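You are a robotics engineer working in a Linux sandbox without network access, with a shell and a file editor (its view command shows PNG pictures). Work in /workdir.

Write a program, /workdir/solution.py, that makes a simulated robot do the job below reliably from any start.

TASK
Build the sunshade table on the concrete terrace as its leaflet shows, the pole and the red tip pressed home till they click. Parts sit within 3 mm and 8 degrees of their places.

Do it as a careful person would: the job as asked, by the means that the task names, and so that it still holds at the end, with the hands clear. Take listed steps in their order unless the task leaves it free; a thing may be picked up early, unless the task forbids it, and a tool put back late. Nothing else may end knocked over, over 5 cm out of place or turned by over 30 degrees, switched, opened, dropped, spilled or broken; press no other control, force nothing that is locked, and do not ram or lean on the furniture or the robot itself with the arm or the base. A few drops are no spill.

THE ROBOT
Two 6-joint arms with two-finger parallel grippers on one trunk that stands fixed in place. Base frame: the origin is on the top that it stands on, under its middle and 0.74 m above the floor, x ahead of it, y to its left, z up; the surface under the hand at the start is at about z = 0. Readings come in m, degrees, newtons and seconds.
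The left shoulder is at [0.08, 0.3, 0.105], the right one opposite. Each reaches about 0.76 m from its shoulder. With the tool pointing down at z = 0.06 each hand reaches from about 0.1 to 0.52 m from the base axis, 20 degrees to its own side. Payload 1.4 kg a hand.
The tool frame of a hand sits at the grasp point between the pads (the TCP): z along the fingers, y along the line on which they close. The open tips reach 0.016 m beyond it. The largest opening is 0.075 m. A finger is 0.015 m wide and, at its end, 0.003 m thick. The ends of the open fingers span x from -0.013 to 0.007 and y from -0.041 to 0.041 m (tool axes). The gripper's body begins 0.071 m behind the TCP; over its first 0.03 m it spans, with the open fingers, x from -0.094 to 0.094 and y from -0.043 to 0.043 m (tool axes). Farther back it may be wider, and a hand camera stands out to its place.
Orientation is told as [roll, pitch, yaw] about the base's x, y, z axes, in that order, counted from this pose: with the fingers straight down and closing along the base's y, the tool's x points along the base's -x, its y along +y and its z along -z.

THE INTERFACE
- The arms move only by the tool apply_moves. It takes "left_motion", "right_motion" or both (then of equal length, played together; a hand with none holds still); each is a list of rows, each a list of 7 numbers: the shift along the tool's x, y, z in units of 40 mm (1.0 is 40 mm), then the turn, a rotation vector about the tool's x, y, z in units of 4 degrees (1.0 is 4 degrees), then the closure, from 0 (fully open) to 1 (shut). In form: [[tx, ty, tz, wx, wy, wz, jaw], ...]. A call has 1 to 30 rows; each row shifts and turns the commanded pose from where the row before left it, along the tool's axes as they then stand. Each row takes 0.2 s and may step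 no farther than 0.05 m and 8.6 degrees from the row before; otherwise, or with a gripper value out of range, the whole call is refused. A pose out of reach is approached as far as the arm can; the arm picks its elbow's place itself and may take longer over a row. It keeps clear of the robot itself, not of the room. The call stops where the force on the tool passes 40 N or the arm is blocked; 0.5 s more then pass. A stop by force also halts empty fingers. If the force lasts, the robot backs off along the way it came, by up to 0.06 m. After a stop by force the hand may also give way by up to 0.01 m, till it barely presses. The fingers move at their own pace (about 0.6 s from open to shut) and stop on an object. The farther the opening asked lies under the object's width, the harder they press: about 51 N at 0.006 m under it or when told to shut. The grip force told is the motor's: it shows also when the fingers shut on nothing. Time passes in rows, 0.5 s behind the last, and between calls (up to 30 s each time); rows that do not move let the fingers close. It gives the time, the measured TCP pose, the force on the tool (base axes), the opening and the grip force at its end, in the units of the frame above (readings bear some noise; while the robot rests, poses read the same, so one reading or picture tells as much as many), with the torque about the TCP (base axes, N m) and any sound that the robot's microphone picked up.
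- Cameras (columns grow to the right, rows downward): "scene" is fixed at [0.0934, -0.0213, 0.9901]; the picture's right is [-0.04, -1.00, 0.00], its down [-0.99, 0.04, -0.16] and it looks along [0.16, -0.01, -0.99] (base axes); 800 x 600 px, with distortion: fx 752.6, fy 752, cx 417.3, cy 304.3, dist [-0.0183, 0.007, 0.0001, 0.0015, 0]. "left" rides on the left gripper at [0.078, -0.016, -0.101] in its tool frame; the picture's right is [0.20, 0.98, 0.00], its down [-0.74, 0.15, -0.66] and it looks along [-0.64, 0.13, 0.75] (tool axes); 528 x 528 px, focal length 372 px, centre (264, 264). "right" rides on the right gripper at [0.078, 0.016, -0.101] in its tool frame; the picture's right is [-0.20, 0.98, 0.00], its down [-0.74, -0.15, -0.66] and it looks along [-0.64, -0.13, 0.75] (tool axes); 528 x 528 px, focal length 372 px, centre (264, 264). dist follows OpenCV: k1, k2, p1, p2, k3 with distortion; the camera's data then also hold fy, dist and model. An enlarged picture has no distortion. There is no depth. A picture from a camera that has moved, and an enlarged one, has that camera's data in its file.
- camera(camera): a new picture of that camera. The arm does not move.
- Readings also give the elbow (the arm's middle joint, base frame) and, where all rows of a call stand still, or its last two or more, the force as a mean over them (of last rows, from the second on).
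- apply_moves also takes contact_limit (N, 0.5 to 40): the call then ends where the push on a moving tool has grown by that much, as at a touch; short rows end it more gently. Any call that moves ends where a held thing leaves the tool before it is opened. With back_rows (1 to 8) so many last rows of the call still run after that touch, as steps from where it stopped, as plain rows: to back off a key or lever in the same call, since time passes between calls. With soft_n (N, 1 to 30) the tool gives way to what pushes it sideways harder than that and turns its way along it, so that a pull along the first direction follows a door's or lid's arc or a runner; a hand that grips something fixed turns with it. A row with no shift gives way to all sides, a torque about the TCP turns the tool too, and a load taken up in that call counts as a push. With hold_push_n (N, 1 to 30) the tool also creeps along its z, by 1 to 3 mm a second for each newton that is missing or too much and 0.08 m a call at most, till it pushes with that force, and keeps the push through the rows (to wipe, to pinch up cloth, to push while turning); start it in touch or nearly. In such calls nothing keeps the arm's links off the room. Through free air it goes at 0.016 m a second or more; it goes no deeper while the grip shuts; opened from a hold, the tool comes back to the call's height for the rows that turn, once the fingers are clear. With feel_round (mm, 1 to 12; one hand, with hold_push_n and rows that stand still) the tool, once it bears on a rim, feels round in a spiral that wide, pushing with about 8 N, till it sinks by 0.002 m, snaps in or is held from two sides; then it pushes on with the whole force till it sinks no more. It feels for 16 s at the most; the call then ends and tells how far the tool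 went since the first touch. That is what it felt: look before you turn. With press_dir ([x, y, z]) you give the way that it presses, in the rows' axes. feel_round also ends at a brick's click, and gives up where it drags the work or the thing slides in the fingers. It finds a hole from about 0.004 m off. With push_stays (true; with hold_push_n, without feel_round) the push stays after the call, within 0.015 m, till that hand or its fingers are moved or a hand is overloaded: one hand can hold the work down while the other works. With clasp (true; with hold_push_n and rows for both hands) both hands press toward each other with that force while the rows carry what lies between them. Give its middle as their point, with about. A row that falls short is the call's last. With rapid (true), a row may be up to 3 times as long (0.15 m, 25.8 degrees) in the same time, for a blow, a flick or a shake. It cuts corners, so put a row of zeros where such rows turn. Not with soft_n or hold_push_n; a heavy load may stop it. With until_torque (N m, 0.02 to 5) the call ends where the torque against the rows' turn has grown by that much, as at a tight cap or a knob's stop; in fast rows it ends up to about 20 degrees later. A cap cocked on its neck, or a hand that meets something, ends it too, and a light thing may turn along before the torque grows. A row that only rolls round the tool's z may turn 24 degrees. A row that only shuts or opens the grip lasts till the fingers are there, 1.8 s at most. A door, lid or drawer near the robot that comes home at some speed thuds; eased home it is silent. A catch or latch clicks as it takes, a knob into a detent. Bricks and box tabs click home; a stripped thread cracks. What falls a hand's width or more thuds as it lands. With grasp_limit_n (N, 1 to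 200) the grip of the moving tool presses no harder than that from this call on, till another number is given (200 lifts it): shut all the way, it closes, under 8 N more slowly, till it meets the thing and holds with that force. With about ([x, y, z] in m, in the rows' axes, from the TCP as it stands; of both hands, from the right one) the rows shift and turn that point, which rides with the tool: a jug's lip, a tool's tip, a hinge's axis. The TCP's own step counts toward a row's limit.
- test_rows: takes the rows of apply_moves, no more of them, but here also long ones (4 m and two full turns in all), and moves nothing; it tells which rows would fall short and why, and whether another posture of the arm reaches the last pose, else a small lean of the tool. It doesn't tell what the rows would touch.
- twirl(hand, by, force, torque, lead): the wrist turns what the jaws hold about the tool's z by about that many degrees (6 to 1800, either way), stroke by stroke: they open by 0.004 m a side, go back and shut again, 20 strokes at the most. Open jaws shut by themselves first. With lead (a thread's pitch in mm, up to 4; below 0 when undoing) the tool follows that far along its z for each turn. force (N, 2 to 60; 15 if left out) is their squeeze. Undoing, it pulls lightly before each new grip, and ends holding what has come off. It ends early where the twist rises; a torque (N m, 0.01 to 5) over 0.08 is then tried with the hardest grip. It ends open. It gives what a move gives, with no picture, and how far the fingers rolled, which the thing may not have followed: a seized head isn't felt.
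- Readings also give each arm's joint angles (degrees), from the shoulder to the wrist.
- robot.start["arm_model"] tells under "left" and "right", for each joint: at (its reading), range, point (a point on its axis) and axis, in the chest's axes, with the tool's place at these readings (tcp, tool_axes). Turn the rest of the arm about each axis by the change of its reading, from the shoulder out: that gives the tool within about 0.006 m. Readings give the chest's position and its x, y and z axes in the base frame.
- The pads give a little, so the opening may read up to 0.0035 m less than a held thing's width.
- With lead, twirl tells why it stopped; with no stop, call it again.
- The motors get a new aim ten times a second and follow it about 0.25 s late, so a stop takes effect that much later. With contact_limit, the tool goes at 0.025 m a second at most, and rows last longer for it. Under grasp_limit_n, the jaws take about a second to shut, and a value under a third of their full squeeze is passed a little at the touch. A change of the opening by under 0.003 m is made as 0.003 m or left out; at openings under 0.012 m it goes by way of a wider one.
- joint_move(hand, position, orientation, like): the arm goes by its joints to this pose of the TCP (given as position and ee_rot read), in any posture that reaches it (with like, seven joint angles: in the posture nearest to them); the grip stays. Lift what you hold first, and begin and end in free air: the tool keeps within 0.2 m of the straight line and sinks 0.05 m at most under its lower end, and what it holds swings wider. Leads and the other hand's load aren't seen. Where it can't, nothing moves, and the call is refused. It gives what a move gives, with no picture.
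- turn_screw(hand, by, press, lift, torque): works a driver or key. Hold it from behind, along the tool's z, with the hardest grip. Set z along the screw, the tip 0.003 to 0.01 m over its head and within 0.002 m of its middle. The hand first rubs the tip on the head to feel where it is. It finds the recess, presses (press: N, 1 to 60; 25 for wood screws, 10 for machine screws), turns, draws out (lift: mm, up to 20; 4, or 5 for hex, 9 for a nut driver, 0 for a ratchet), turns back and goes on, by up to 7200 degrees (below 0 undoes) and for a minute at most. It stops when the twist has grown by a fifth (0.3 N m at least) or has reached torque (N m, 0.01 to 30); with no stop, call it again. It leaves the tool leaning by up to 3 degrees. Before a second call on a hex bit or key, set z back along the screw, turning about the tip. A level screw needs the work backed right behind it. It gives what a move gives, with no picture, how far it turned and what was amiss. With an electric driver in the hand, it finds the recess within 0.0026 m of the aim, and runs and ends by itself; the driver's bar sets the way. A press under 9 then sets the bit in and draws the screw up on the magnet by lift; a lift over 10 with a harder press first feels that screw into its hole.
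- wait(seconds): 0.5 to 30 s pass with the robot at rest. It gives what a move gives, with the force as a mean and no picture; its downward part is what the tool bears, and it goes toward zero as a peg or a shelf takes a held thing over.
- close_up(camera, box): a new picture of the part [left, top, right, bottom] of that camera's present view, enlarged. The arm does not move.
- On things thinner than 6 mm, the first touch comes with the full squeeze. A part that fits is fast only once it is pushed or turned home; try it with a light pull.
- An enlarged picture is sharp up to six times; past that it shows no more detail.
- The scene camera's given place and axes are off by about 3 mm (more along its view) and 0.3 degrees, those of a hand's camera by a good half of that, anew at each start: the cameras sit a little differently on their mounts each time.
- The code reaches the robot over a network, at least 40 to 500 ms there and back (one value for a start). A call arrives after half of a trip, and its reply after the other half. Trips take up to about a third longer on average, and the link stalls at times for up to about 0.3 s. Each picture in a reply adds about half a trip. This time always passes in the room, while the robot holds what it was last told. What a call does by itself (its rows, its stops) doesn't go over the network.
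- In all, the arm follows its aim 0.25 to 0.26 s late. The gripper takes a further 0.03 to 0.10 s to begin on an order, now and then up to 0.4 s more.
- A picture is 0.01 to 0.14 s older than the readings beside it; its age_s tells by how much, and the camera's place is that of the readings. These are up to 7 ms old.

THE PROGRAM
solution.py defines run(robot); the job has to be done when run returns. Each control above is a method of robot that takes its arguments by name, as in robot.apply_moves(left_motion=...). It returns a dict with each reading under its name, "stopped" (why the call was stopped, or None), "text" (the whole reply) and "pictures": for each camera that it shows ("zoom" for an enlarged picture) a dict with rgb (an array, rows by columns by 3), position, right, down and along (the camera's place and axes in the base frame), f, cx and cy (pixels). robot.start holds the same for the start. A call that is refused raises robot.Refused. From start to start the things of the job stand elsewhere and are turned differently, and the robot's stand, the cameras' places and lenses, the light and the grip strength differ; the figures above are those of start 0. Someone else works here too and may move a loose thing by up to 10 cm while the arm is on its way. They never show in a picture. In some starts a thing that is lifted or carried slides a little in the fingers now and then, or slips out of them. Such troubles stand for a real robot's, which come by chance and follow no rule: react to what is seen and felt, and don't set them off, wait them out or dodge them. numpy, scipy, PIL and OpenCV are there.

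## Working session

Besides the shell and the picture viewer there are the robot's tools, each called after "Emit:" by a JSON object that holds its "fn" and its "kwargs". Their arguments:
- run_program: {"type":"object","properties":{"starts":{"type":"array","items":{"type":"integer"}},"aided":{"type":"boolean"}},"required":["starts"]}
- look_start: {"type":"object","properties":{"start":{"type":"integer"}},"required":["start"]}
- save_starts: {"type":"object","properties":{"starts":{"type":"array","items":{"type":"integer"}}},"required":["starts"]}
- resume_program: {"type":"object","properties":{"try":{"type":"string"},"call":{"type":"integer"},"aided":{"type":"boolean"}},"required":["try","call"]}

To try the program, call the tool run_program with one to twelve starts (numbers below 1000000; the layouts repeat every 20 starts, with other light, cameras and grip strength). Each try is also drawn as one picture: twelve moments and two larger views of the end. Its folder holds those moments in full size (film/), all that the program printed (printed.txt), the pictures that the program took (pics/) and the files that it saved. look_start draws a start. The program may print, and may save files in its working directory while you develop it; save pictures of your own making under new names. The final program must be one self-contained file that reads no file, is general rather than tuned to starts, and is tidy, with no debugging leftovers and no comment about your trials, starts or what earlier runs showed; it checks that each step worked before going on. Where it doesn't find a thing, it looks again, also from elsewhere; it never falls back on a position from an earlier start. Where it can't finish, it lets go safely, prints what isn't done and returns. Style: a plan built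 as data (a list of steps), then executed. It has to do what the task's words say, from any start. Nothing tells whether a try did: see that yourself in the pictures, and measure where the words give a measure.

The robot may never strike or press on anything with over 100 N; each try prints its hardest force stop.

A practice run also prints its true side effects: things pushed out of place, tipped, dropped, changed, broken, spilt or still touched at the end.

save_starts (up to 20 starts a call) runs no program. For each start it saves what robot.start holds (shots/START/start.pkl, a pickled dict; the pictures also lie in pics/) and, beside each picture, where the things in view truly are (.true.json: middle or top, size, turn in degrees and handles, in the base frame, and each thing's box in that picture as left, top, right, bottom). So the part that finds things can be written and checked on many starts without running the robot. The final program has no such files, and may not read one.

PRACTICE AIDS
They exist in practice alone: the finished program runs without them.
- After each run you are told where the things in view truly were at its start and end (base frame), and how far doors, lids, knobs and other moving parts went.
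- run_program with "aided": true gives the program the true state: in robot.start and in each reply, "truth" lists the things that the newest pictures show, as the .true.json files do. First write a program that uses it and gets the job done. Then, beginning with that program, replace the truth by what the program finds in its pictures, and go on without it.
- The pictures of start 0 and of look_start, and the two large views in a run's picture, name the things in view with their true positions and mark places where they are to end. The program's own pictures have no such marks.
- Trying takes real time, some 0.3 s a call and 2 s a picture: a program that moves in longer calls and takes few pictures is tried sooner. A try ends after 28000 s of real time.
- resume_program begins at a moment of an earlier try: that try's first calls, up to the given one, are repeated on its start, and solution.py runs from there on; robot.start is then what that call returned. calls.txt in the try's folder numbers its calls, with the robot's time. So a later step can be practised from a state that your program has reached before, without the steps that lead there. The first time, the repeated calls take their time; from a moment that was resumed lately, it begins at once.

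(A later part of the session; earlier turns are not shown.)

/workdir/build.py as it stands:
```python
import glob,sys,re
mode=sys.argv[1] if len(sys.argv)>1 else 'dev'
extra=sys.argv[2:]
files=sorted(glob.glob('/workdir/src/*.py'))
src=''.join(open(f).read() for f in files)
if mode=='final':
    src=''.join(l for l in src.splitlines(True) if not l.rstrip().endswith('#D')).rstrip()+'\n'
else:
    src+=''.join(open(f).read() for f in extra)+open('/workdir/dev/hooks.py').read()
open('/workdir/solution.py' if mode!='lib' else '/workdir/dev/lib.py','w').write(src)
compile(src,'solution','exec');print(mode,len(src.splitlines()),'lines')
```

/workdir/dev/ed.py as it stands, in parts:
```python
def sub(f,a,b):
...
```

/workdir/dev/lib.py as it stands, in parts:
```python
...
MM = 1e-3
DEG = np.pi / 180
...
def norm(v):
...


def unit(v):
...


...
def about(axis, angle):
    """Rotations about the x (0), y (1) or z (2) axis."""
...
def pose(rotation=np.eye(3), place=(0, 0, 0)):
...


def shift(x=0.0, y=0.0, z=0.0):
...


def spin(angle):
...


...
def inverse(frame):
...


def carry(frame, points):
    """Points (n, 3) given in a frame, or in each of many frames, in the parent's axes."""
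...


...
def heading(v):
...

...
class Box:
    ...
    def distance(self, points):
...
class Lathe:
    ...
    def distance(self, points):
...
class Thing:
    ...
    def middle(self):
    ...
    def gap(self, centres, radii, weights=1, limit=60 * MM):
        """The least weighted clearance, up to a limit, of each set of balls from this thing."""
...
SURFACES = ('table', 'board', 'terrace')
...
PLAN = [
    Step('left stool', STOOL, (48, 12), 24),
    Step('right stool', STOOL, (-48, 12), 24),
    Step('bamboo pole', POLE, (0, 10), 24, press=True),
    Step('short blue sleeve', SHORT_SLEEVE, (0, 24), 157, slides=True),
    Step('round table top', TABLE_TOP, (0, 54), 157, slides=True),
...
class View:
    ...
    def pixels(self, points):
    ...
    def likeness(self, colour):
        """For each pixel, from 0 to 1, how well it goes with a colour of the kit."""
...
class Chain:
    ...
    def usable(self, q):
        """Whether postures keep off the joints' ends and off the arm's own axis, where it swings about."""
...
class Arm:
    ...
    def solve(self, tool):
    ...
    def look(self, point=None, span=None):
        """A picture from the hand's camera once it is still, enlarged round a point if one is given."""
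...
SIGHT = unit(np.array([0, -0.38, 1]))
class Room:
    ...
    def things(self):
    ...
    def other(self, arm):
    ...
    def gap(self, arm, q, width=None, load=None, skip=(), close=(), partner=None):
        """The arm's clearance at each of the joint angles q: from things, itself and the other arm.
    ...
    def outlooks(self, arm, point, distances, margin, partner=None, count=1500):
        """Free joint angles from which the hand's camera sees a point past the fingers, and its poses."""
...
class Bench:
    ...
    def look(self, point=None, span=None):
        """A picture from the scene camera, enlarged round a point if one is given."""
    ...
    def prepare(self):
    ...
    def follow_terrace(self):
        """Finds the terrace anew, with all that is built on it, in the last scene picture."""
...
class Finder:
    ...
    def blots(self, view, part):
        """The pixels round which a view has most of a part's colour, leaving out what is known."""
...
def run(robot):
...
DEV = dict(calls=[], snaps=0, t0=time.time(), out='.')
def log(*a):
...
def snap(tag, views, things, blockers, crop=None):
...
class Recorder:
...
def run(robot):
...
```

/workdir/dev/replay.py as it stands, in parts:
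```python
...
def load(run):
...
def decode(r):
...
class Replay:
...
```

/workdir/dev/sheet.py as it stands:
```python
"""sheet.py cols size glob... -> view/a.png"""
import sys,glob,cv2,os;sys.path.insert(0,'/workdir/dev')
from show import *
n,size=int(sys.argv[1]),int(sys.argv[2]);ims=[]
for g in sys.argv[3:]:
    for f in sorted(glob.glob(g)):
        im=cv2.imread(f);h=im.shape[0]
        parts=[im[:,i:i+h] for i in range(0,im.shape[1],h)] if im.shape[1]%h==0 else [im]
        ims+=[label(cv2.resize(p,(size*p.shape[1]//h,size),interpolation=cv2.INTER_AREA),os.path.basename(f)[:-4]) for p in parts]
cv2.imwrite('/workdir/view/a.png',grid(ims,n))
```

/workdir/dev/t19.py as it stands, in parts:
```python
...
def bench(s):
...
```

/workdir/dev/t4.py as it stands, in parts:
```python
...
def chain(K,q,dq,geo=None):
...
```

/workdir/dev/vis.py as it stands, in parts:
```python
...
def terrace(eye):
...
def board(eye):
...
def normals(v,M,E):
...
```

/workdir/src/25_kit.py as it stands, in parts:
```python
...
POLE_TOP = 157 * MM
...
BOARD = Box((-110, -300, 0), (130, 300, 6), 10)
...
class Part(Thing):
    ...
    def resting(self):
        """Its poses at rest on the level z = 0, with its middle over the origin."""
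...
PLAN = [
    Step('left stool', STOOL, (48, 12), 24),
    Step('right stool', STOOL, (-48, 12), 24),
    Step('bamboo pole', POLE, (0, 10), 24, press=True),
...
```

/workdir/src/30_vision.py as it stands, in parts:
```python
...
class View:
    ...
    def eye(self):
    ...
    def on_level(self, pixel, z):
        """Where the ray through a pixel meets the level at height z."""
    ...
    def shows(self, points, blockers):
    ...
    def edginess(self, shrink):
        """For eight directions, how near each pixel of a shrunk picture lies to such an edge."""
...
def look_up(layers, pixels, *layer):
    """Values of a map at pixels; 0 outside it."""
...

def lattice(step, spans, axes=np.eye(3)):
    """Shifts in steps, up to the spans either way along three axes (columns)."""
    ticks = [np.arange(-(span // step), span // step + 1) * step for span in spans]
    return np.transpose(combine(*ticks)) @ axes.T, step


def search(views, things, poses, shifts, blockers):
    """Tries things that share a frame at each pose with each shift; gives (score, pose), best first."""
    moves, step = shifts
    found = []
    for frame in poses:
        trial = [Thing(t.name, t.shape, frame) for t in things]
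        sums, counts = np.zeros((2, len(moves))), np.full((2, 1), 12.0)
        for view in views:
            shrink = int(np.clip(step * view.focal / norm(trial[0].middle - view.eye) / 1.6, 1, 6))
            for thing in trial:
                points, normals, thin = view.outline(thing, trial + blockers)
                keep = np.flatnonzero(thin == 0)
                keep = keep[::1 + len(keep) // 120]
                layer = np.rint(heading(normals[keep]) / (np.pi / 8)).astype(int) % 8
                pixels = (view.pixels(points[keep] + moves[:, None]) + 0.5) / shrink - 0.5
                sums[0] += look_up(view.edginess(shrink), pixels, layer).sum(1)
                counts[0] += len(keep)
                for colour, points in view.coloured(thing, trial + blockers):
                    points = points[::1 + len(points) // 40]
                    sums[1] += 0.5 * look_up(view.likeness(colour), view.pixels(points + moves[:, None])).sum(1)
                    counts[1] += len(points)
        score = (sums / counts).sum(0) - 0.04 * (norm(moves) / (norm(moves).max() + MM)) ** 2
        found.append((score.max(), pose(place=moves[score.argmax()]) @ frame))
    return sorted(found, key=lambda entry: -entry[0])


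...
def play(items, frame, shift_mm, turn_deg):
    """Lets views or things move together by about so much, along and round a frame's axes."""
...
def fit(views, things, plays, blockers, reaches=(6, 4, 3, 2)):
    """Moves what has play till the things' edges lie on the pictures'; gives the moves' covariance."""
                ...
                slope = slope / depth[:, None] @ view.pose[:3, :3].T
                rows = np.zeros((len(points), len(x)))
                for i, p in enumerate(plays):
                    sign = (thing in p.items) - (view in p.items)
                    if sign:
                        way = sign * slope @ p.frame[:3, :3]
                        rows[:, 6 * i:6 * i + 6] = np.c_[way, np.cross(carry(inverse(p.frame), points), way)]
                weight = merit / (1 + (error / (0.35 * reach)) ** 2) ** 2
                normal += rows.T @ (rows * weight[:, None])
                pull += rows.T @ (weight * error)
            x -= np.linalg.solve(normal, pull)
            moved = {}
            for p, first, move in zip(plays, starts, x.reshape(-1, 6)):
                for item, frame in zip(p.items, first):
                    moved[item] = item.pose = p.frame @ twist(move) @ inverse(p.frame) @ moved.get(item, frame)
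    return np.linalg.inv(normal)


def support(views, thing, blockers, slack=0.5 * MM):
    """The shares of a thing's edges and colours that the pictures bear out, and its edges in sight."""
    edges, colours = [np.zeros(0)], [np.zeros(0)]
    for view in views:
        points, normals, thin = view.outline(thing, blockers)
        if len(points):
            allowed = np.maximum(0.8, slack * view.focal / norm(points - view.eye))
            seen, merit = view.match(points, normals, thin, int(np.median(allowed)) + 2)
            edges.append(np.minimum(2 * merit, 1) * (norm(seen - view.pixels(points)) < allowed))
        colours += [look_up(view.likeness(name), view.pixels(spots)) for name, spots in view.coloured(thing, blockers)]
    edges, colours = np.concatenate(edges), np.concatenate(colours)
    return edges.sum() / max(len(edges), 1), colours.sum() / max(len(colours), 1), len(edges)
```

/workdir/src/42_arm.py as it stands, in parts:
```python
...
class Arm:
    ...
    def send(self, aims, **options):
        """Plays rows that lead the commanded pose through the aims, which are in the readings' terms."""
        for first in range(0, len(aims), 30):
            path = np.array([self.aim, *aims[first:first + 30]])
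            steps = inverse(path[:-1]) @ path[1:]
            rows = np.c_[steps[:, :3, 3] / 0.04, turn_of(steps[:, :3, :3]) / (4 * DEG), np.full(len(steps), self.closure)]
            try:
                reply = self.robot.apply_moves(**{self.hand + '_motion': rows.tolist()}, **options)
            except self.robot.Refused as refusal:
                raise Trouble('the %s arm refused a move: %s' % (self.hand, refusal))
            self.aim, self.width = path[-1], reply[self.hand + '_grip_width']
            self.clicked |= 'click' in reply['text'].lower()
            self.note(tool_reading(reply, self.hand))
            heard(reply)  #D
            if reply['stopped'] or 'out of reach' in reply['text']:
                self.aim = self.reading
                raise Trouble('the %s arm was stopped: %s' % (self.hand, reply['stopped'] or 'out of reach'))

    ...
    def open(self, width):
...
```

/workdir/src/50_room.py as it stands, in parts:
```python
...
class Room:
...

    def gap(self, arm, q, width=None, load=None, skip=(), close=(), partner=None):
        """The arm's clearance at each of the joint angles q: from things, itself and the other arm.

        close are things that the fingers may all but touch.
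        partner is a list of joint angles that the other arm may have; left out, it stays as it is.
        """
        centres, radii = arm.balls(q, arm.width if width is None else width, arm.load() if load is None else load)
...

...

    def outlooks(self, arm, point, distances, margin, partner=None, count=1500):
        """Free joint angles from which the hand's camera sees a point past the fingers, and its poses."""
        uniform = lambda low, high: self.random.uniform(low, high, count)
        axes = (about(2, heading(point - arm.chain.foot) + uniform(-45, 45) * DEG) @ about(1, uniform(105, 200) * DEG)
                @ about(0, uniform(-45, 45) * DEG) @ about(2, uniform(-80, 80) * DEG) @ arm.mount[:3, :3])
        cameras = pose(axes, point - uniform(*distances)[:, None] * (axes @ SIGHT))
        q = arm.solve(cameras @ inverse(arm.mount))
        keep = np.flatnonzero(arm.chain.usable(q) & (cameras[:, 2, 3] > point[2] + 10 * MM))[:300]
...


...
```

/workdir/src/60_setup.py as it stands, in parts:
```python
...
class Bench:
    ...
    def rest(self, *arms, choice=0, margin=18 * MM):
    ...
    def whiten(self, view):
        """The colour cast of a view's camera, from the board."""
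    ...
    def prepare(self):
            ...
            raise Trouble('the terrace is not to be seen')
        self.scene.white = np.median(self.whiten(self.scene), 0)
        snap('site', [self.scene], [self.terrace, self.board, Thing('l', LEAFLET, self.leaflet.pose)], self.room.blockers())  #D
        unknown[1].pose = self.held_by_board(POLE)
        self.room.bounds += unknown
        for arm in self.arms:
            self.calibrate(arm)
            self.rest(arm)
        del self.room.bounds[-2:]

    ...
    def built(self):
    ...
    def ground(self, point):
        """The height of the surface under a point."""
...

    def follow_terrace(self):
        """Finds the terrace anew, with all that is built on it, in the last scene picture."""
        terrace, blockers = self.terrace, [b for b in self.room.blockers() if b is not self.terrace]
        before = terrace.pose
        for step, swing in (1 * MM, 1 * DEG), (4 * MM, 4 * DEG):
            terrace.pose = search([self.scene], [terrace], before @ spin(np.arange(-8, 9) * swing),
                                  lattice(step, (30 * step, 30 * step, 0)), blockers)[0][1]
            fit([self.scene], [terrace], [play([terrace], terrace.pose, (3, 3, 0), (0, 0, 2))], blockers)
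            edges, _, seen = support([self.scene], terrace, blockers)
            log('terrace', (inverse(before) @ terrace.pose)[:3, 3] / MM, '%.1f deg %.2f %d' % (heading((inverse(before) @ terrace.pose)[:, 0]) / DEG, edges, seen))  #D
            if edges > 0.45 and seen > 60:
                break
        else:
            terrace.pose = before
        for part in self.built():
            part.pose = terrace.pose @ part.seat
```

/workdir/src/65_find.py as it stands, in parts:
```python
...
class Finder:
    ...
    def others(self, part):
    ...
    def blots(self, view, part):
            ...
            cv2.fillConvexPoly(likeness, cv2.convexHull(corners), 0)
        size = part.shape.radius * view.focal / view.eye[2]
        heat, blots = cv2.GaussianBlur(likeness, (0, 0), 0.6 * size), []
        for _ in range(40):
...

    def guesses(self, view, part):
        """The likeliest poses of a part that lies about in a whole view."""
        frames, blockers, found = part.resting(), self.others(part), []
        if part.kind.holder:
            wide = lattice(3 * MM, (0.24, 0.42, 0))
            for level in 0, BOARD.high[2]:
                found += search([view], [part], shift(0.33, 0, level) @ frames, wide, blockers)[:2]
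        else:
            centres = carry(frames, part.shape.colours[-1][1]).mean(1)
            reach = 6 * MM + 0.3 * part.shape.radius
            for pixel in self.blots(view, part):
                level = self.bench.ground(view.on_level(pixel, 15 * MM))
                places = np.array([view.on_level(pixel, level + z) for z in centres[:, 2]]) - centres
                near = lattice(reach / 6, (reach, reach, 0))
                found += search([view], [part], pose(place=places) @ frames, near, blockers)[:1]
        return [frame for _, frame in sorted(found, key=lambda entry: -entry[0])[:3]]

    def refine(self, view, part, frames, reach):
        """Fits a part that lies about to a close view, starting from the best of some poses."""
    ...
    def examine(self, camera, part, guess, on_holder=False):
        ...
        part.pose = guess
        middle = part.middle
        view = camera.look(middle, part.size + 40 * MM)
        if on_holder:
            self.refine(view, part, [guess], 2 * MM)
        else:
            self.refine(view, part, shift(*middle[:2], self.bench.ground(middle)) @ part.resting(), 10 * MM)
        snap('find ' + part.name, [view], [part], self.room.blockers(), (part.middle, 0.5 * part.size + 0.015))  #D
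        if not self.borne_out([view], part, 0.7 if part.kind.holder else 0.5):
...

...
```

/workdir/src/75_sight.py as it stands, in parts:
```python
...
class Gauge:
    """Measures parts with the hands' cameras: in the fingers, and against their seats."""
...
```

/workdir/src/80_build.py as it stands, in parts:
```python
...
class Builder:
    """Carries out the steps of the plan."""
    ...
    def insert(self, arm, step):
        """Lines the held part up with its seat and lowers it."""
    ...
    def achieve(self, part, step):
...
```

View /workdir/view/a.png

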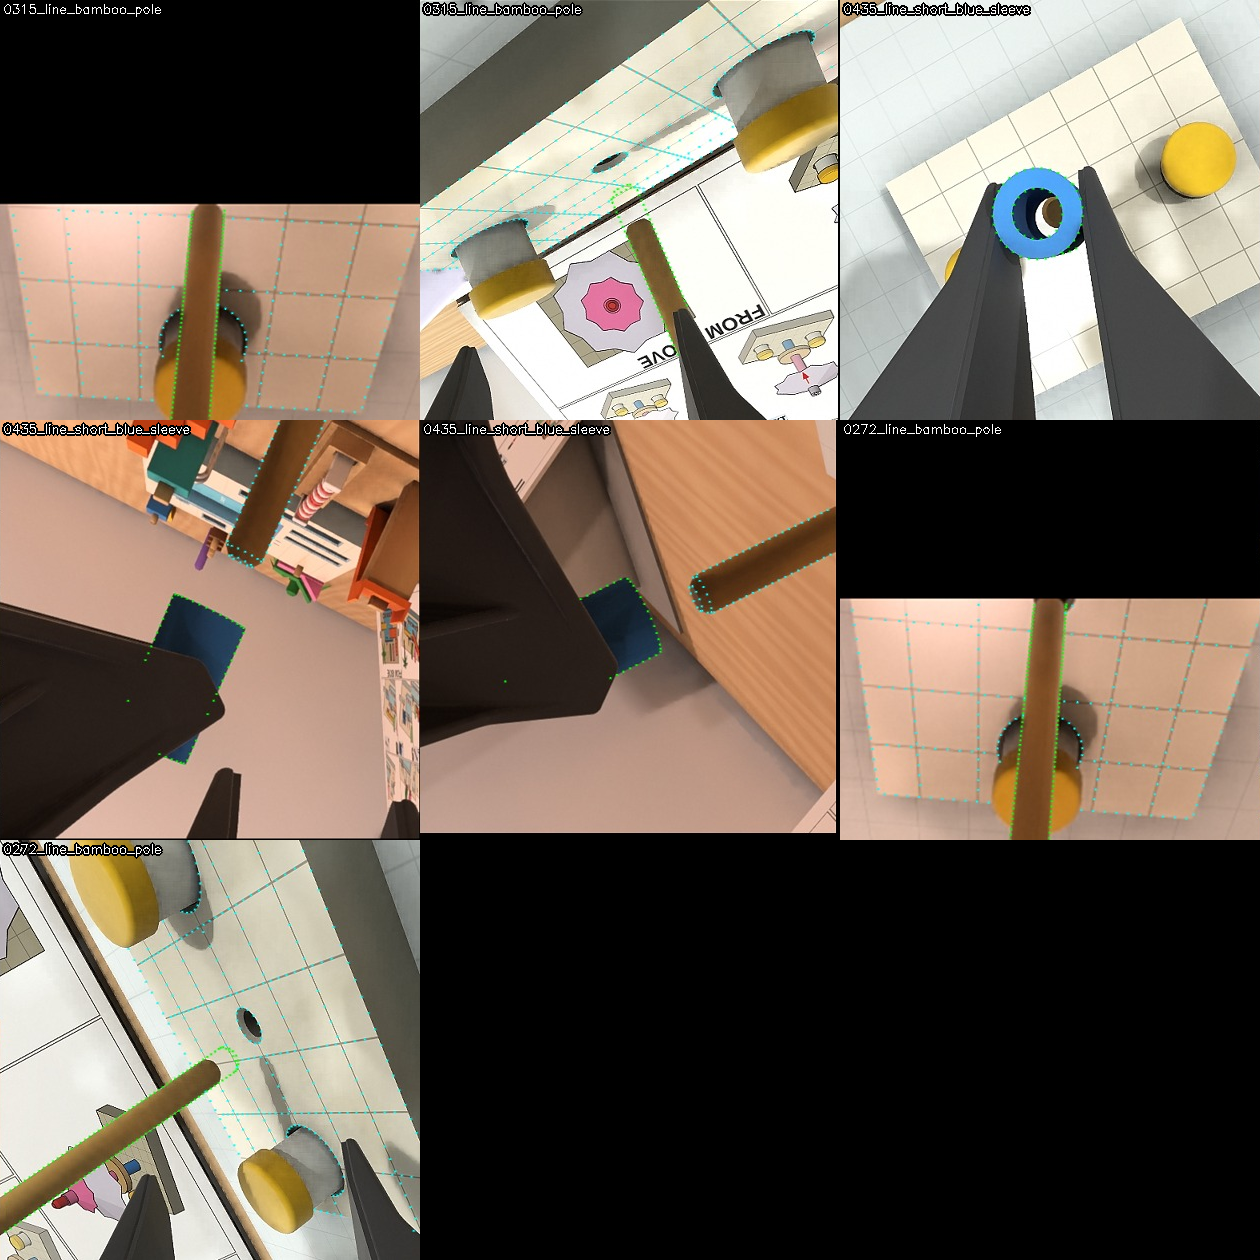

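```bash
cd /workdir; for r in runs/01[4-7]*; do echo $r $(stat -c '%y' $r/solution.py | cut -c12-19) $(stat -c '%y' $r/log.txt 2>/dev/null| cut -c12-19) $(wc -l < $r/calls.txt) $(ls $r/pics | grep -c png); done; head -12 runs/017_start4/calls.txt; awk '{print $3}' runs/017_start4/calls.txt | sort | uniq -c | sort -rn | head; df -h /workdir | tail -1; du -sh runs; sed -n 1,165p runs/017_start4/trace.txt | awk 'NR<=60'
```

```text
runs/014_start0 22:17:12 116 63
runs/014_start12 22:17:12 51 24
runs/015_start0 22:36:39 18 17
runs/015_start10 22:36:40 17 16
runs/015_start12 22:36:40 17 16
runs/015_start25 22:36:40 25 24
runs/016_start2 22:40:38 22:41:26 16 15
runs/016_start25 22:40:38 22:41:26 16 15
runs/016_start3 22:40:37 22:41:23 17 16
runs/017_start4 22:54:06 23:10:07 492 127
1 1.7 s apply_moves
2 3.1 s apply_moves
3 3.3 s camera
4 14.5 s apply_moves
5 16.6 s apply_moves
6 19.8 s apply_moves
7 20.0 s camera
8 30.3 s apply_moves
9 35.5 s apply_moves
10 35.7 s camera
11 36.0 s camera
12 41.9 s apply_moves
    492 s
/dev/vda        252G  2.6G   79G   4% /
1023M	runs
[88] glide [  0.8  -1.  -27.7] [ 0.2 -0.2 -0.3]
[89] glide [  1.1  -1.  -19.8] [ 0.1  0.1 -0.3]
[90] glide [ -0.7  -0.8 -11.3] [ 0.2  0.8 -0.3]
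[91] glide [ 0.1 -0.6 -0.3] [ 0.2  0.8 -0.4]
[92] glide [ 0.  0. 12.] [0. 0. 0.]
[93] glide [ 3.4 -0.1  9. ] [-0.1 -0.9  0.1]
[94] glide [0.5 0.1 6.4] [-0.1 -0.4  0.1]
[95] glide [-0.1  0.1  1.5] [-0.  -0.6  0.1]
[96] glide [-0.4  0.1  0.3] [-0.  -0.6 -0. ]
[106] glide [-0.7 -0.5 -4.8] [ 0.1 -0.3  0.1]
[107] glide [0.2 0.6 0.2] [ 0.1 -0.1  0.1]
[107] glide [  0.2   0.6 -11.8] [ 0.1 -0.1  0.1]
[108] glide [  0.8   0.2 -11.6] [ 0.1 -0.3 -0.1]
[109] glide [  0.8   0.1 -11.6] [ 0.1 -0.3 -0.1]
[110] glide [  0.2  -0.8 -11.8] [-0.1 -0.  -0.1]
[111] glide [  0.3  -0.8 -11.8] [-0.1 -0.  -0.1]
[112] glide [  0.3  -0.8 -11.8] [-0.1 -0.  -0.1]
[113] glide [  0.3  -0.8 -11.8] [-0.1 -0.  -0.1]
[114] glide [ 0.6 -0.4 -8.6] [-0.1 -0.  -0.2]
[115] glide [ 0.7 -0.3 -8.4] [ 0.  -0.1 -0.2]
[116] glide [ 0.5 -0.6 -8.3] [-0.1 -0.  -0.1]
[117] glide [ 0.5 -0.6 -7.5] [-0.1 -0.  -0.1]
[118] glide [ 0.4 -0.6 -7.5] [-0.1 -0.  -0.1]
[119] glide [ 0.5 -0.5 -7.5] [-0.1 -0.  -0.2]
[120] glide [ 0.3 -0.6 -5.3] [-0.2  0.  -0.1]
[121] glide [ 0.8  0.9 -4.1] [ 0.  -0.1 -0.2]
[122] glide [ 0.7  0.8 -4. ] [ 0.  -0.1 -0.2]
[123] glide [ 0.7  0.9 -4.1] [ 0.  -0.1 -0.2]
[124] glide [ 0.6  0.8 -4. ] [ 0.  -0.1 -0.2]
[125] glide [-0.4  0.1 -5. ] [-0.1 -0.  -0.2]
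[126] glide [-0.5 -0.1 -5.1] [-0.2  0.1 -0.2]
[127] glide [-1.8 -1.2 -5.1] [-0.3  0.3 -0.1]
[128] glide [-1.9 -1.3 -5.1] [-0.3  0.3 -0.1]
[129] glide [-1.  -0.4 -3.9] [-0.3  0.2 -0.2]
[130] glide [-0.7  0.1 -3.5] [-0.3  0.2 -0.2]
[131] glide [-0.8  0.5 -3.2] [-0.3  0.3 -0.2]
[132] glide [-0.7  0.6 -3.1] [-0.3  0.3 -0.1]
[133] glide [-0.1  0.9 -1.8] [-0.3  0.2 -0.2]
[134] glide [-0.2  0.9 -1.8] [-0.3  0.2 -0.1]
[135] glide [-0.2  0.9 -1.9] [-0.3  0.2 -0.1]
[136] glide [-0.6  0.3 -1.6] [-0.4  0.2 -0.2]
[137] glide [-0.5  0.3 -1.6] [-0.4  0.2 -0.2]
[138] glide [ 0.3 -0.1  0.2] [-0.4  0.3 -0.1]
[139] glide [ 0.3 -0.1 -4.8] [-0.4  0.3 -0.1]
[140] glide [ 0.1 -0.  -2.2] [-0.5  0.5 -0.1]
[141] glide [ 0.1  0.2 -0.1] [-0.4  0.6 -0.1]
[142] glide [ 0.  0. 24.] [0. 0. 0.]
[143] glide [ 1.5  1.3 10. ] [ 0.8 -0.6  0. ]
[144] glide [-0.4 -1.6 -2.4] [ 0.4 -0.4 -0.1]
[167] glide [ -0.3   1.  -32.2] [-0.2  0.3 -0.4]
[168] glide [  0.1   1.8 -22.2] [-0.2  0.3 -0.4]
[169] glide [ -0.2   1.7 -21.7] [-0.2  0.3 -0.3]
[170] glide [ -0.7   0.5 -10.1] [-0.3  0.4 -0.3]
[171] glide [-0.2  0.4 -0. ] [-0.2  0.3 -0.3]
[172] glide [ 0.  0. 12.] [0. 0. 0.]
[173] glide [4.2 2.2 6. ] [ 0.4 -0.7 -0. ]
[174] glide [1.1 0.4 3.6] [ 0.1 -0.2 -0. ]
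[175] glide [-0.4 -0.4  0.9] [ 0.1 -0.1 -0. ]
[190] glide [-0.5 -0.9 -6.1] [-0.2 -0.4 -0.1]
[191] glide [ 0.8  0.6 -2.2] [-0.1 -0.6  0. ]
```

```bash
cd /workdir; cat dev/ed.py; ls runs/017_start4/pics | head -30 | tr '\n' ' '; python3 - <<'E'
import sys;sys.path.insert(0,'dev')
from replay import *
st,calls=load('runs/017_start4')
ims=[decode(calls[i][2])['pictures']['scene']['rgb'][...,::-1] for i in (63,72,77)]
cv2.imwrite('view/a.png',np.vstack([np.hstack([cv2.resize(i,(640,480)) for i in ims[:2]]),np.hstack([cv2.resize(i,(640,480)) for i in (ims[2],ims[2]*0)])]))
E
```

```text
def sub(f,a,b):
    f='/workdir/src/'+f if '/' not in f else f
    s=open(f).read(); assert s.count(a)>=1,(f,a); open(f,'w').write(s.replace(a,b))
000_left.json 000_left.png 000_right.json 000_right.png 000_scene.json 000_scene.png 003_scene.json 003_scene.png 009_scene.json 009_scene.png 014_left.json 014_left.png 015_left.json 015_left.png 018_left.json 018_left.png 022_left.json 022_left.png 023_left.json 023_left.png 027_left.json 027_left.png 030_left.json 030_left.png 033_left.json 033_left.png 034_left.json 034_left.png 037_left.json 037_left.png 
```

View /workdir/view/a.png

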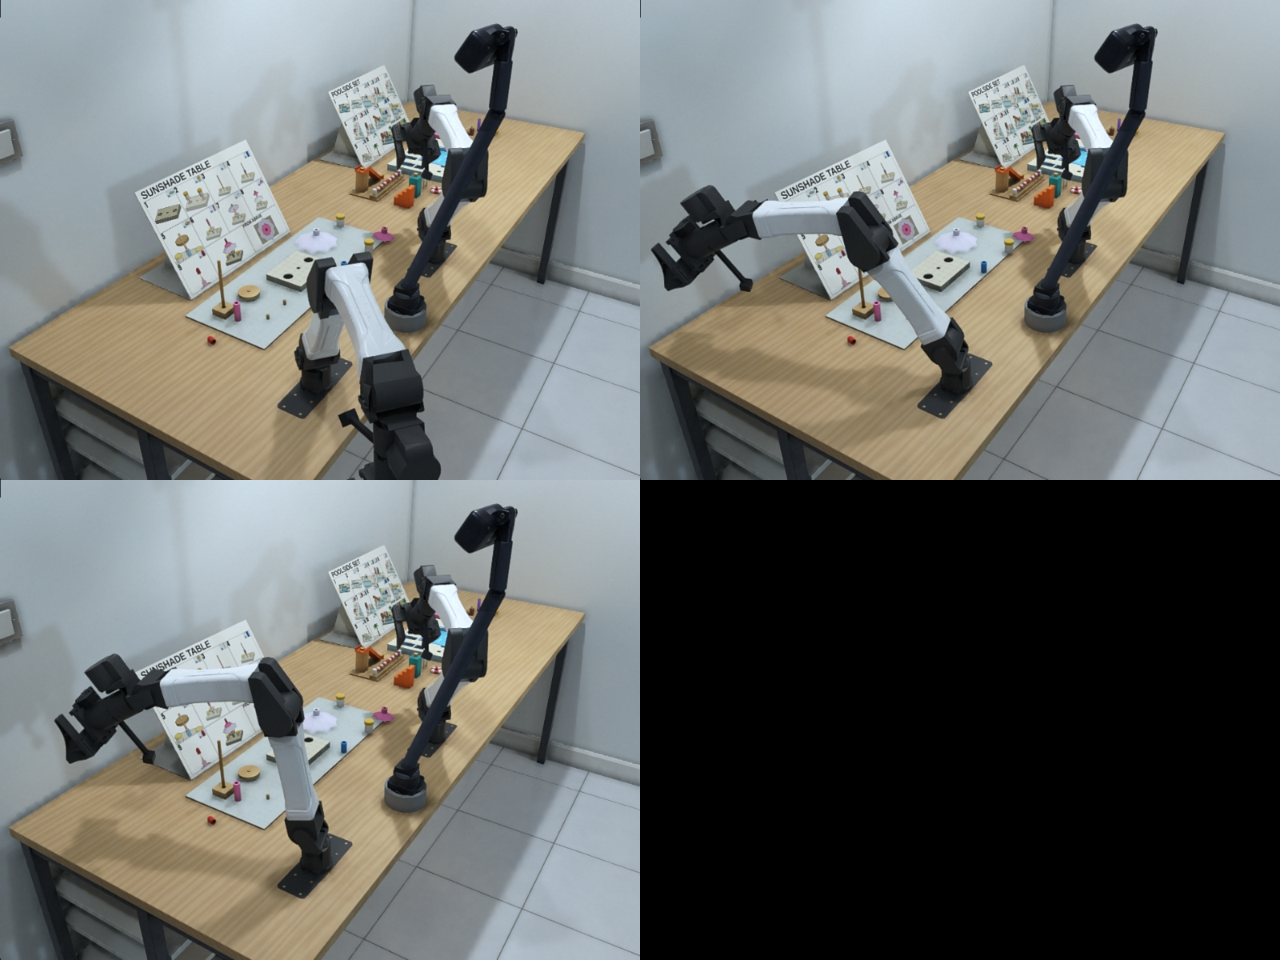

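```bash
cd /workdir; cat > dev/t23.py <<'E'
import sys;sys.path.insert(0,'dev')
from replay import *
subprocess.run(['python3','build.py','lib'])
import lib
from lib import *
lib.DEV['out']='/workdir/view'
B=Builder(Recorder(Replay('runs/017_start4')))
import io,contextlib
with contextlib.redirect_stdout(io.StringIO()): B.bench.prepare()
v=B.bench.look();B.bench.follow_terrace()
print(v.eye,v.focal,v.white)
ims=[]
for part in B.room.parts:
    if part.name in('large canopy','small canopy','left stool'):
        print(part.name,B.finder.blots(v,part))
        l=v.likeness(part.shape.colours[-1][0]).copy()
        m=np.zeros(l.shape,'u1')
        for thing in [t for t in B.room.things() if t.name not in SURFACES]:
            cv2.fillConvexPoly(m, cv2.convexHull(v.pixels(carry(thing.pose, thing.shape.skin)).clip(-9999, 9999).astype('i4')), 120)
        ims.append(np.dstack([m,(l*255).astype('u1'),v.rgb[...,1]//2])[100:450,100:700])
cv2.imwrite('view/a.png',np.vstack(ims))
E
python3 dev/t23.py
```

```text
lib 1823 lines
[64] terrace [-0.1  0.6  0. ] -0.5 deg 0.55 312
[-0.5  1.2  1. ] 813.0 [1.  1.1 1.2]
left stool [array([461, 303])]
large canopy []
small canopy []
```

View /workdir/view/a.png

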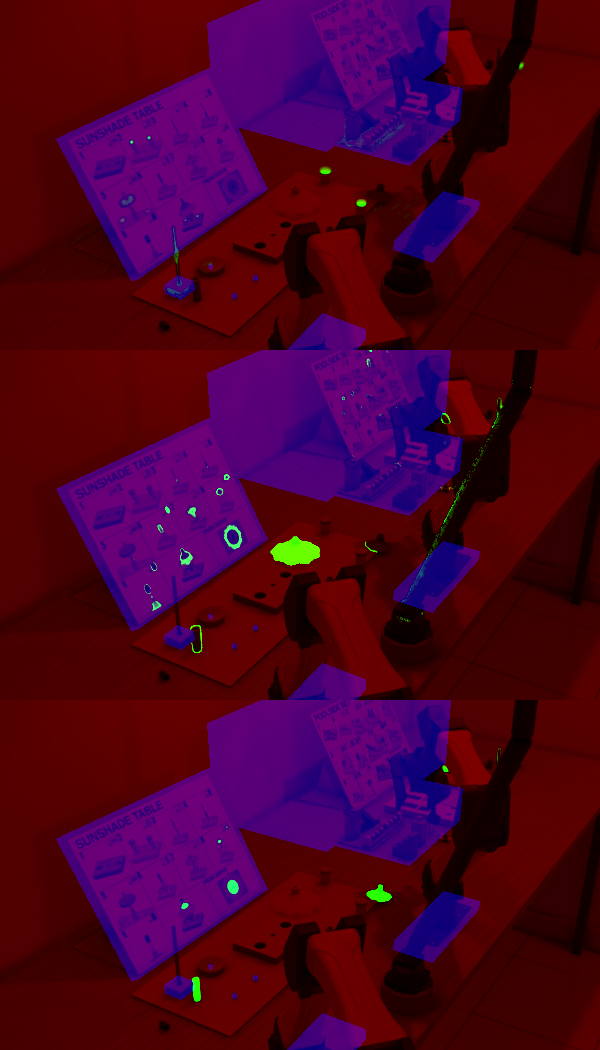

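```bash
cd /workdir; python3 dev/sheet.py 4 300 'runs/017_start4/snap/*find_*stool*' 'runs/017_start4/snap/*find_short*' 'runs/017_start4/snap/*find_red*' 'runs/017_start4/snap/*before_bamb*'
```

```text
(no output)
```

View /workdir/view/a.png

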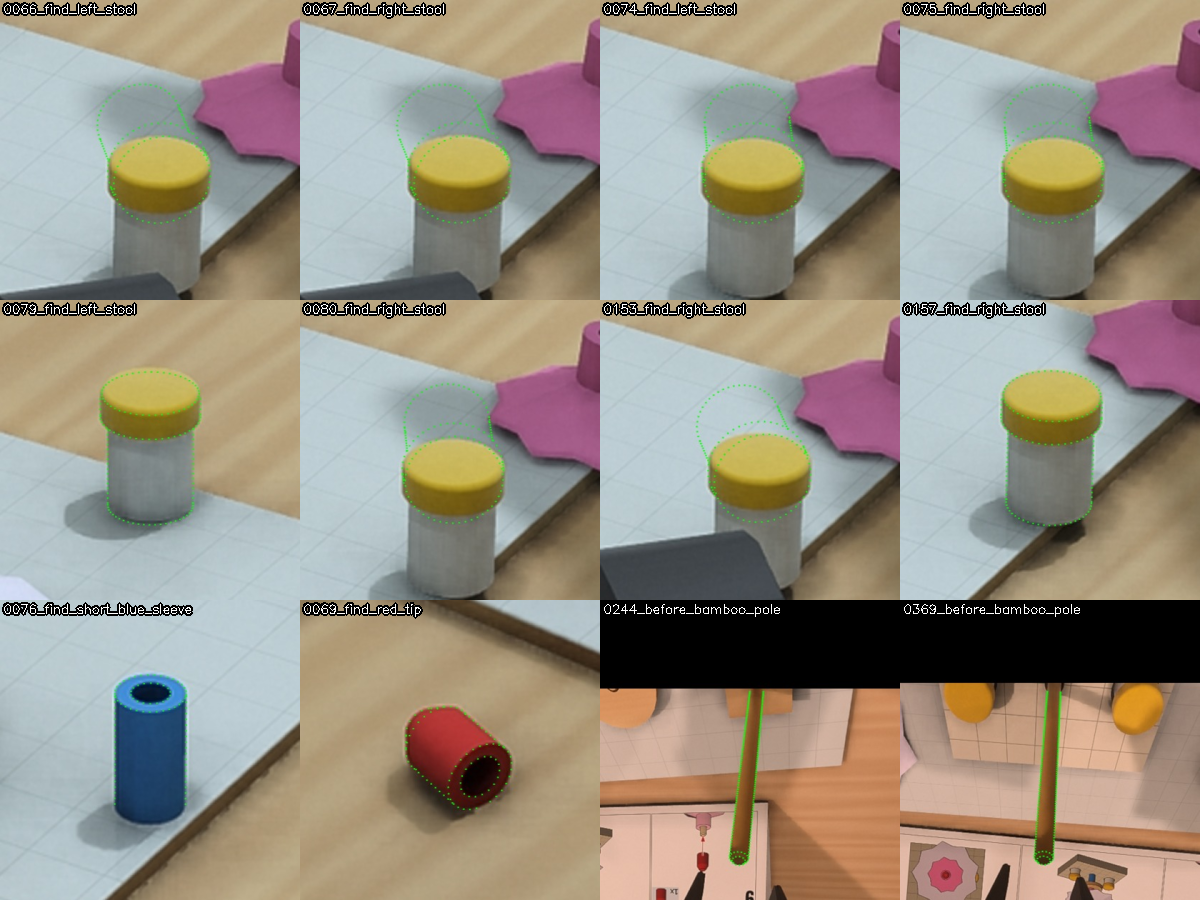

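```bash
cd /workdir; cp -r src /tmp/src017; cat > dev/t24.py <<'E'
import sys;sys.path.insert(0,'dev')
from replay import *
import lib
from lib import *
lib.DEV['out']='/workdir/view'
B=Builder(Recorder(Replay('runs/017_start4',428)))
import io,contextlib
class Got(BaseException): pass
orig=Gauge.line_up
def lu(s,arm,step,path):
    if step.on_pole:
        st=dict(terrace=s.bench.terrace.pose,path=path,q=[a.q for a in s.room.arms])
        helper=s.room.other(arm);mouth=carry(s.bench.terrace.pose,np.array([[0,0,POLE_TOP]]))[0]
        print(mouth,arm.q/DEG,file=sys.stderr)
        for dist in (0.15,0.28),(0.1,0.2),(0.25,0.4):
          for part in (path,None):
            Q=[];C=[]
            for k in range(8):
                q,c=s.room.outlooks(helper,mouth,dist,20*MM,part,count=4000);Q+=list(q);C+=list(c)
            rays=np.array(C)[:,:3,3]-mouth;b=heading(rays)/DEG%360;r=unit(rays)[:,2]
            print(dist,len(Q),file=sys.stderr)
            for lo,hi in (0,.3),(.3,.6),(.6,1):
                print('   ',lo,np.histogram(b[(r>lo)&(r<=hi)],np.arange(0,200,10))[0],file=sys.stderr)
        raise Got
    return orig(s,arm,step,path)
Gauge.line_up=lu
try:
  with contextlib.redirect_stdout(io.StringIO()):
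    B.bench.prepare()
    for part, step in zip(B.room.parts, PLAN): B.achieve(part, step)
except Got: pass
E
time python3 dev/t24.py
```

```text
[ 0.3 -0.   0.2] [  65.7   17.6   67.8   93.1   39.4 -102. ]
(0.15, 0.28) 89
    0 [ 0  0  0  0  0  0  0  1  2 15 10 10  0  0  0  0  0  0  0]
    0.3 [ 0  0  0  0  0  0  0  1  0  9 26  9  1  0  0  0  0  0  0]
    0.6 [0 0 0 0 0 0 0 0 0 0 4 1 0 0 0 0 0 0 0]
(0.15, 0.28) 129
    0 [ 0  0  0  0  0  0  0  5  8 20 13 11  7  2  0  0  0  0  0]
    0.3 [ 0  0  0  0  0  0  0  0  5  8 21 14  9  0  0  0  0  0  0]
    0.6 [0 0 0 0 0 0 0 0 0 1 2 3 0 0 0 0 0 0 0]
(0.1, 0.2) 9
    0 [0 0 0 0 0 0 0 2 1 0 1 0 0 0 0 0 0 0 0]
    0.3 [0 0 0 0 0 0 0 0 0 4 1 0 0 0 0 0 0 0 0]
    0.6 [0 0 0 0 0 0 0 0 0 0 0 0 0 0 0 0 0 0 0]
(0.1, 0.2) 14
    0 [0 0 0 0 0 0 0 0 1 0 1 3 3 0 0 0 0 0 0]
    0.3 [0 0 0 0 0 0 0 0 0 0 2 1 0 0 0 0 0 0 0]
    0.6 [0 0 0 0 0 0 1 0 1 1 0 0 0 0 0 0 0 0 0]
(0.25, 0.4) 321
    0 [ 0  0  0  0  0  0  0  0 19 38 57 35 14  3  8  9  1  0  0]
    0.3 [ 0  0  0  0  0  0  0  0  2 10 33 66 16  1  0  3  0  0  0]
    0.6 [0 0 0 0 0 0 0 0 0 0 3 2 1 0 0 0 0 0 0]
(0.25, 0.4) 414
    0 [ 0  0  0  0  0  0  0  1 14 26 45 41 43 12  4  3  0  0  0]
    0.3 [ 0  0  0  0  0  0  0  0 11 19 53 51 45 17  2  6  0  0  0]
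    0.6 [ 0  0  0  0  0  0  0  0  0  0  3 16  2  0  0  0  0  0  0]

real	1m16.984s
user	1m16.931s
sys	0m0.652s
```

```bash
cd /workdir; cat > dev/t24.py <<'E'
import sys;sys.path.insert(0,'dev')
from replay import *
import lib
from lib import *
lib.DEV['out']='/workdir/view'
B=Builder(Recorder(Replay('runs/017_start4',428)))
import io,contextlib
class Got(BaseException): pass
orig=Gauge.line_up
def lu(s,arm,step,path):
    if step.on_pole:
        helper=s.room.other(arm);point=carry(s.bench.terrace.pose,np.array([[0,0,POLE_TOP]]))[0]
        count=40000;uniform = lambda low, high: s.room.random.uniform(low, high, count)
        for dist in (0.12,0.2),(0.2,0.3),(0.3,0.4):
            t=time.time()
            axes = (about(2, heading(point - helper.chain.foot) + uniform(-100, 100) * DEG) @ about(1, uniform(70, 210) * DEG)
                @ about(0, uniform(-60, 60) * DEG) @ about(2, uniform(-120, 120) * DEG) @ helper.mount[:3, :3])
            cameras = pose(axes, point - uniform(*dist)[:, None] * (axes @ SIGHT))
            q = helper.solve(cameras @ inverse(helper.mount))
            keep = np.flatnonzero(helper.chain.usable(q) & (cameras[:, 2, 3] > point[2] - 10 * MM));n=len(keep);t1=time.time()
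            keep=keep[:1500];keep = keep[s.room.gap(helper, q[keep], partner=path) > 20*MM]
            rays=cameras[keep,:3,3]-point;b=heading(rays)/DEG%360;r=unit(rays)[:,2]
            print(dist,n,len(keep),t1-t,time.time()-t1,file=sys.stderr)
            for lo,hi in (-1,.3),(.3,.6),(.6,1):
                print('   ',lo,np.histogram(b[(r>lo)&(r<=hi)],np.arange(0,220,10))[0],file=sys.stderr)
            print(np.percentile(q[keep]/DEG,[0,10,50,90,100],axis=0),file=sys.stderr)
        raise Got
    return orig(s,arm,step,path)
Gauge.line_up=lu
try:
  with contextlib.redirect_stdout(io.StringIO()):
    B.bench.prepare()
    for part, step in zip(B.room.parts, PLAN): B.achieve(part, step)
except Got: pass
E
time python3 dev/t24.py
```

```text
(0.12, 0.2) 10101 11 0.06950545310974121 0.8103535175323486
    -1 [0 0 0 0 0 0 0 0 1 2 0 0 0 0 0 0 0 0 0 0 0]
    0.3 [0 0 0 0 0 0 0 0 1 2 2 0 0 0 0 0 0 0 0 0 0]
    0.6 [0 0 0 0 0 0 0 0 2 0 1 0 0 0 0 0 0 0 0 0 0]
[[-23.9   9.6  54.1  38.8  51.9 -47.6]
 [-21.8  11.3  55.2  51.3  54.  -40.6]
 [-20.8  21.   73.5  66.1  62.2 -14.7]
 [-19.   32.7  85.   93.7  68.6  18.2]
 [-17.8  35.7  92.8  94.4  69.6  55.6]]
(0.2, 0.3) 6426 131 0.06993913650512695 0.7035942077636719
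    -1 [ 0  0  0  0  0  0  0  9 16 19 12  7  2  0  0  0  0  0  0  0  0]
    0.3 [ 0  0  0  0  0  0  0  0  1  9 27 11  1  0  0  0  0  0  0  0  0]
    0.6 [0 0 0 0 0 1 1 0 1 2 6 6 0 0 0 0 0 0 0 0 0]
[[-25.6 -24.   57.  -57.6  38.1 -96.6]
 [-22.2 -12.8  63.6  41.9  48.5 -51.1]
 [-14.9   2.1  79.5  76.4  59.2  17.3]
 [ -9.1  18.5 108.3  91.5  68.2  82.8]
 [ -1.9  33.3 146.8  94.8  69.7 104.2]]
(0.3, 0.4) 2346 253 0.07605123519897461 0.6712231636047363
    -1 [ 0  0  0  0  0  0  0  0  3 20 35 39 17  7  7  5  2  0  0  0  0]
    0.3 [ 0  0  0  0  0  0  0  0  4 10 12 35 26  6  0  3  1  0  0  0  0]
    0.6 [0 0 0 0 0 0 0 0 1 5 5 7 3 0 0 0 0 0 0 0 0]
[[-118.4  -45.    67.4   41.8  -66.3 -105. ]
 [-103.6  -40.4   78.3   69.6  -48.8  -56.8]
 [  -4.9  -22.9   94.4   84.4   54.4   25.8]
 [   6.    -6.   110.5   92.9   67.4   87.6]
 [  14.3    2.7  127.6   94.7   69.9  105. ]]

real	1m24.726s
user	1m24.189s
sys	0m1.107s
```

```bash
cd /workdir; cat > /tmp/e1.py <<'E'
import sys;sys.path.insert(0,'/workdir/dev')
from ed import sub
# --- vision: weights by direction, swell
sub('30_vision.py','''def lattice(step''','''def directions(normals):
    """Each edge's direction, one of eight, and a weight by which rare directions count for more."""
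    layer = np.rint(heading(normals) / (np.pi / 8)).astype(int) % 8
    weight = np.bincount(layer)[layer] ** -0.5
    return layer, weight * len(weight) / (weight.sum() + 1e-9)


def lattice(step''')
sub('30_vision.py','''                layer = np.rint(heading(normals[keep]) / (np.pi / 8)).astype(int) % 8
''','''                layer, weight = directions(normals[keep])
''')
sub('30_vision.py','''look_up(view.edginess(shrink), pixels, layer).sum(1)''','''look_up(view.edginess(shrink), pixels, layer) @ weight''')
sub('30_vision.py','''                normal += rows.T @ (rows * weight[:, None])
                pull += rows.T @ (weight * error)
''','''                # An outline may look a little swollen or shrunk, which tells nothing about its distance.
                outward = np.sign(((pixels - view.pixels(thing.middle)) * normals).sum(1))
                swell = rows.T @ (weight * outward) / (weight.sum() + 10)
                weighted = (rows - np.outer(outward, swell)).T * weight
                normal += weighted @ rows
                pull += weighted @ error
''')
sub('30_vision.py','''            edges.append(np.minimum(2 * merit, 1) * (norm(seen - view.pixels(points)) < allowed))''',
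'''            edges.append(directions(normals)[1] * np.minimum(2 * merit, 1) * (norm(seen - view.pixels(points)) < allowed))''')
# --- click
sub('42_arm.py','''self.clicked |= 'click' in reply['text'].lower()''','''self.clicked |= any(sound in reply['text'].lower() for sound in ('click', 'snap'))''')
# --- outlooks
sub('50_room.py','''partner=None, count=1500):''','''partner=None):''')
sub('50_room.py','''        uniform = lambda low, high: self.random.uniform(low, high, count)
        axes = (about(2, heading(point - arm.chain.foot) + uniform(-45, 45) * DEG) @ about(1, uniform(105, 200) * DEG)
                @ about(0, uniform(-45, 45) * DEG) @ about(2, uniform(-80, 80) * DEG) @ arm.mount[:3, :3])
        cameras = pose(axes, point - uniform(*distances)[:, None] * (axes @ SIGHT))
''','''        yaw, pitch, side, roll = self.random.uniform((-90, 85, -55, -110), (90, 205, 55, 110), (8000, 4)).T * DEG
        axes = about(2, heading(point - arm.chain.foot) + yaw) @ about(1, pitch) @ about(0, side) @ about(2, roll)
        axes = axes @ arm.mount[:3, :3]
        cameras = pose(axes, point - self.random.uniform(*distances, (len(axes), 1)) * (axes @ SIGHT))
''')
sub('50_room.py','[:300]','[:600]')
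# --- finder
sub('65_find.py','''        size = part.shape.radius * view.focal / view.eye[2]
''','''        ray = view.eye - view.on_level(view.centre, 0)
        size = part.shape.radius * view.focal / norm(ray) * np.sqrt(unit(ray)[2])
''')
sub('65_find.py','''    def guesses(self, view, part):
        """The likeliest poses of a part that lies about in a whole view."""
        frames, blockers, found = part.resting(), self.others(part), []
        if part.kind.holder:
            wide = lattice(3 * MM, (0.24, 0.42, 0))
            for level in 0, BOARD.high[2]:
                found += search([view], [part], shift(0.33, 0, level) @ frames, wide, blockers)[:2]
        else:
            centres = carry(frames, part.shape.colours[-1][1]).mean(1)
            reach = 6 * MM + 0.3 * part.shape.radius
            for pixel in self.blots(view, part):
                level = self.bench.ground(view.on_level(pixel, 15 * MM))
                places = np.array([view.on_level(pixel, level + z) for z in centres[:, 2]]) - centres
                near = lattice(reach / 6, (reach, reach, 0))
                found += search([view], [part], pose(place=places) @ frames, near, blockers)[:1]
''','''    def poses_at(self, view, part, pixel):
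        """A part's poses at rest that have the middle of its colour at a pixel."""
        frames = part.resting()
        centres = carry(frames, part.shape.colours[-1][1]).mean(1)
        levels = [z + self.bench.ground(view.on_level(pixel, z + 3 * MM)) for z in centres[:, 2]]
        return pose(place=np.array([view.on_level(pixel, z) for z in levels]) - centres) @ frames

    def guesses(self, view, part):
        """The likeliest poses of a part that lies about in a whole view."""
        blockers, found = self.others(part), []
        if part.kind.holder:
            wide = lattice(3 * MM, (0.24, 0.42, 0))
            for level in 0, BOARD.high[2]:
                found += search([view], [part], shift(0.33, 0, level) @ part.resting(), wide, blockers)[:2]
        else:
            reach = 6 * MM + 0.3 * part.shape.radius
            for pixel in self.blots(view, part):
                near = lattice(reach / 6, (reach, reach, 0))
                found += search([view], [part], self.poses_at(view, part, pixel), near, blockers)[:1]
''')
sub('65_find.py','''        middle = part.middle
        view = camera.look(middle, part.size + 40 * MM)
''','''        view = camera.look(part.middle, part.size + 40 * MM)
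''')
sub('65_find.py','''            self.refine(view, part, shift(*middle[:2], self.bench.ground(middle)) @ part.resting(), 10 * MM)
''','''            pixel = view.pixels(carry(guess, part.shape.colours[-1][1]).mean(0))
            self.refine(view, part, self.poses_at(view, part, pixel), 10 * MM)
''')
# --- terrace by zoom
s=open('/workdir/src/60_setup.py').read()
i=s.index('    def follow_terrace')
s=s[:i]+'''    def follow_terrace(self):
        """Finds the terrace anew, with all that is built on it: where it was, or round there in the whole picture."""
        terrace, before = self.terrace, self.terrace.pose
        blockers = [b for b in self.room.blockers() if b is not terrace]
        if self.scene.shows(carry(before, terrace.shape.fixed_edges[:, :3]), blockers).mean() < 0.3:
            return False
        for wide in False, True:
            if wide:
                terrace.pose = search([self.scene], [terrace], before @ spin(np.arange(-40, 41, 2) * DEG),
                                      lattice(3 * MM, (0.12, 0.12, 0)), blockers)[0][1]
            view = self.look(terrace.middle, 0.19)
            terrace.pose = search([view], [terrace], terrace.pose @ spin(np.arange(-3, 4) * DEG),
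                                  lattice(1 * MM, (8 * MM, 8 * MM, 0)), blockers)[0][1]
            fit([view], [terrace], [play([terrace], terrace.pose, (3, 3, 0), (0, 0, 2))], blockers)
            edges, _, seen = support([view], terrace, blockers)
            log('terrace', (inverse(before) @ terrace.pose)[:3, 3] / MM, '%.1f deg %.2f %d' % (heading((inverse(before) @ terrace.pose)[:, 0]) / DEG, edges, seen))  #D
            if edges > 0.5 and seen > 60:
                for part in self.built():
                    part.pose = terrace.pose @ part.seat
                return True
            snap('terrace', [view], [terrace], blockers)  #D
        terrace.pose = before
        return False
'''
open('/workdir/src/60_setup.py','w').write(s)
sub('60_setup.py','''        self.scene.white = np.median(self.whiten(self.scene), 0)
''','''        self.scene.white = np.median(self.whiten(self.scene), 0)
        for choice in range(3):
            self.rest(choice=choice, margin=40 * MM)
            if self.follow_terrace():
                break
        self.board.pose = self.terrace.pose
''')
sub('25_kit.py',"(48, 12)","(48, 10.5)");sub('25_kit.py',"(-48, 12)","(-48, 10.5)")
E
python3 /tmp/e1.py; grep -n "unknown" src/60_setup.py
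```

```text
123:        unknown = [Thing('clutter', CLUTTER, np.eye(4)), Thing('pole', POLE.shape, self.held_by_board(POLE))]
124:        self.room.bounds += unknown
137:        unknown[1].pose = self.held_by_board(POLE)
138:        self.room.bounds += unknown
```

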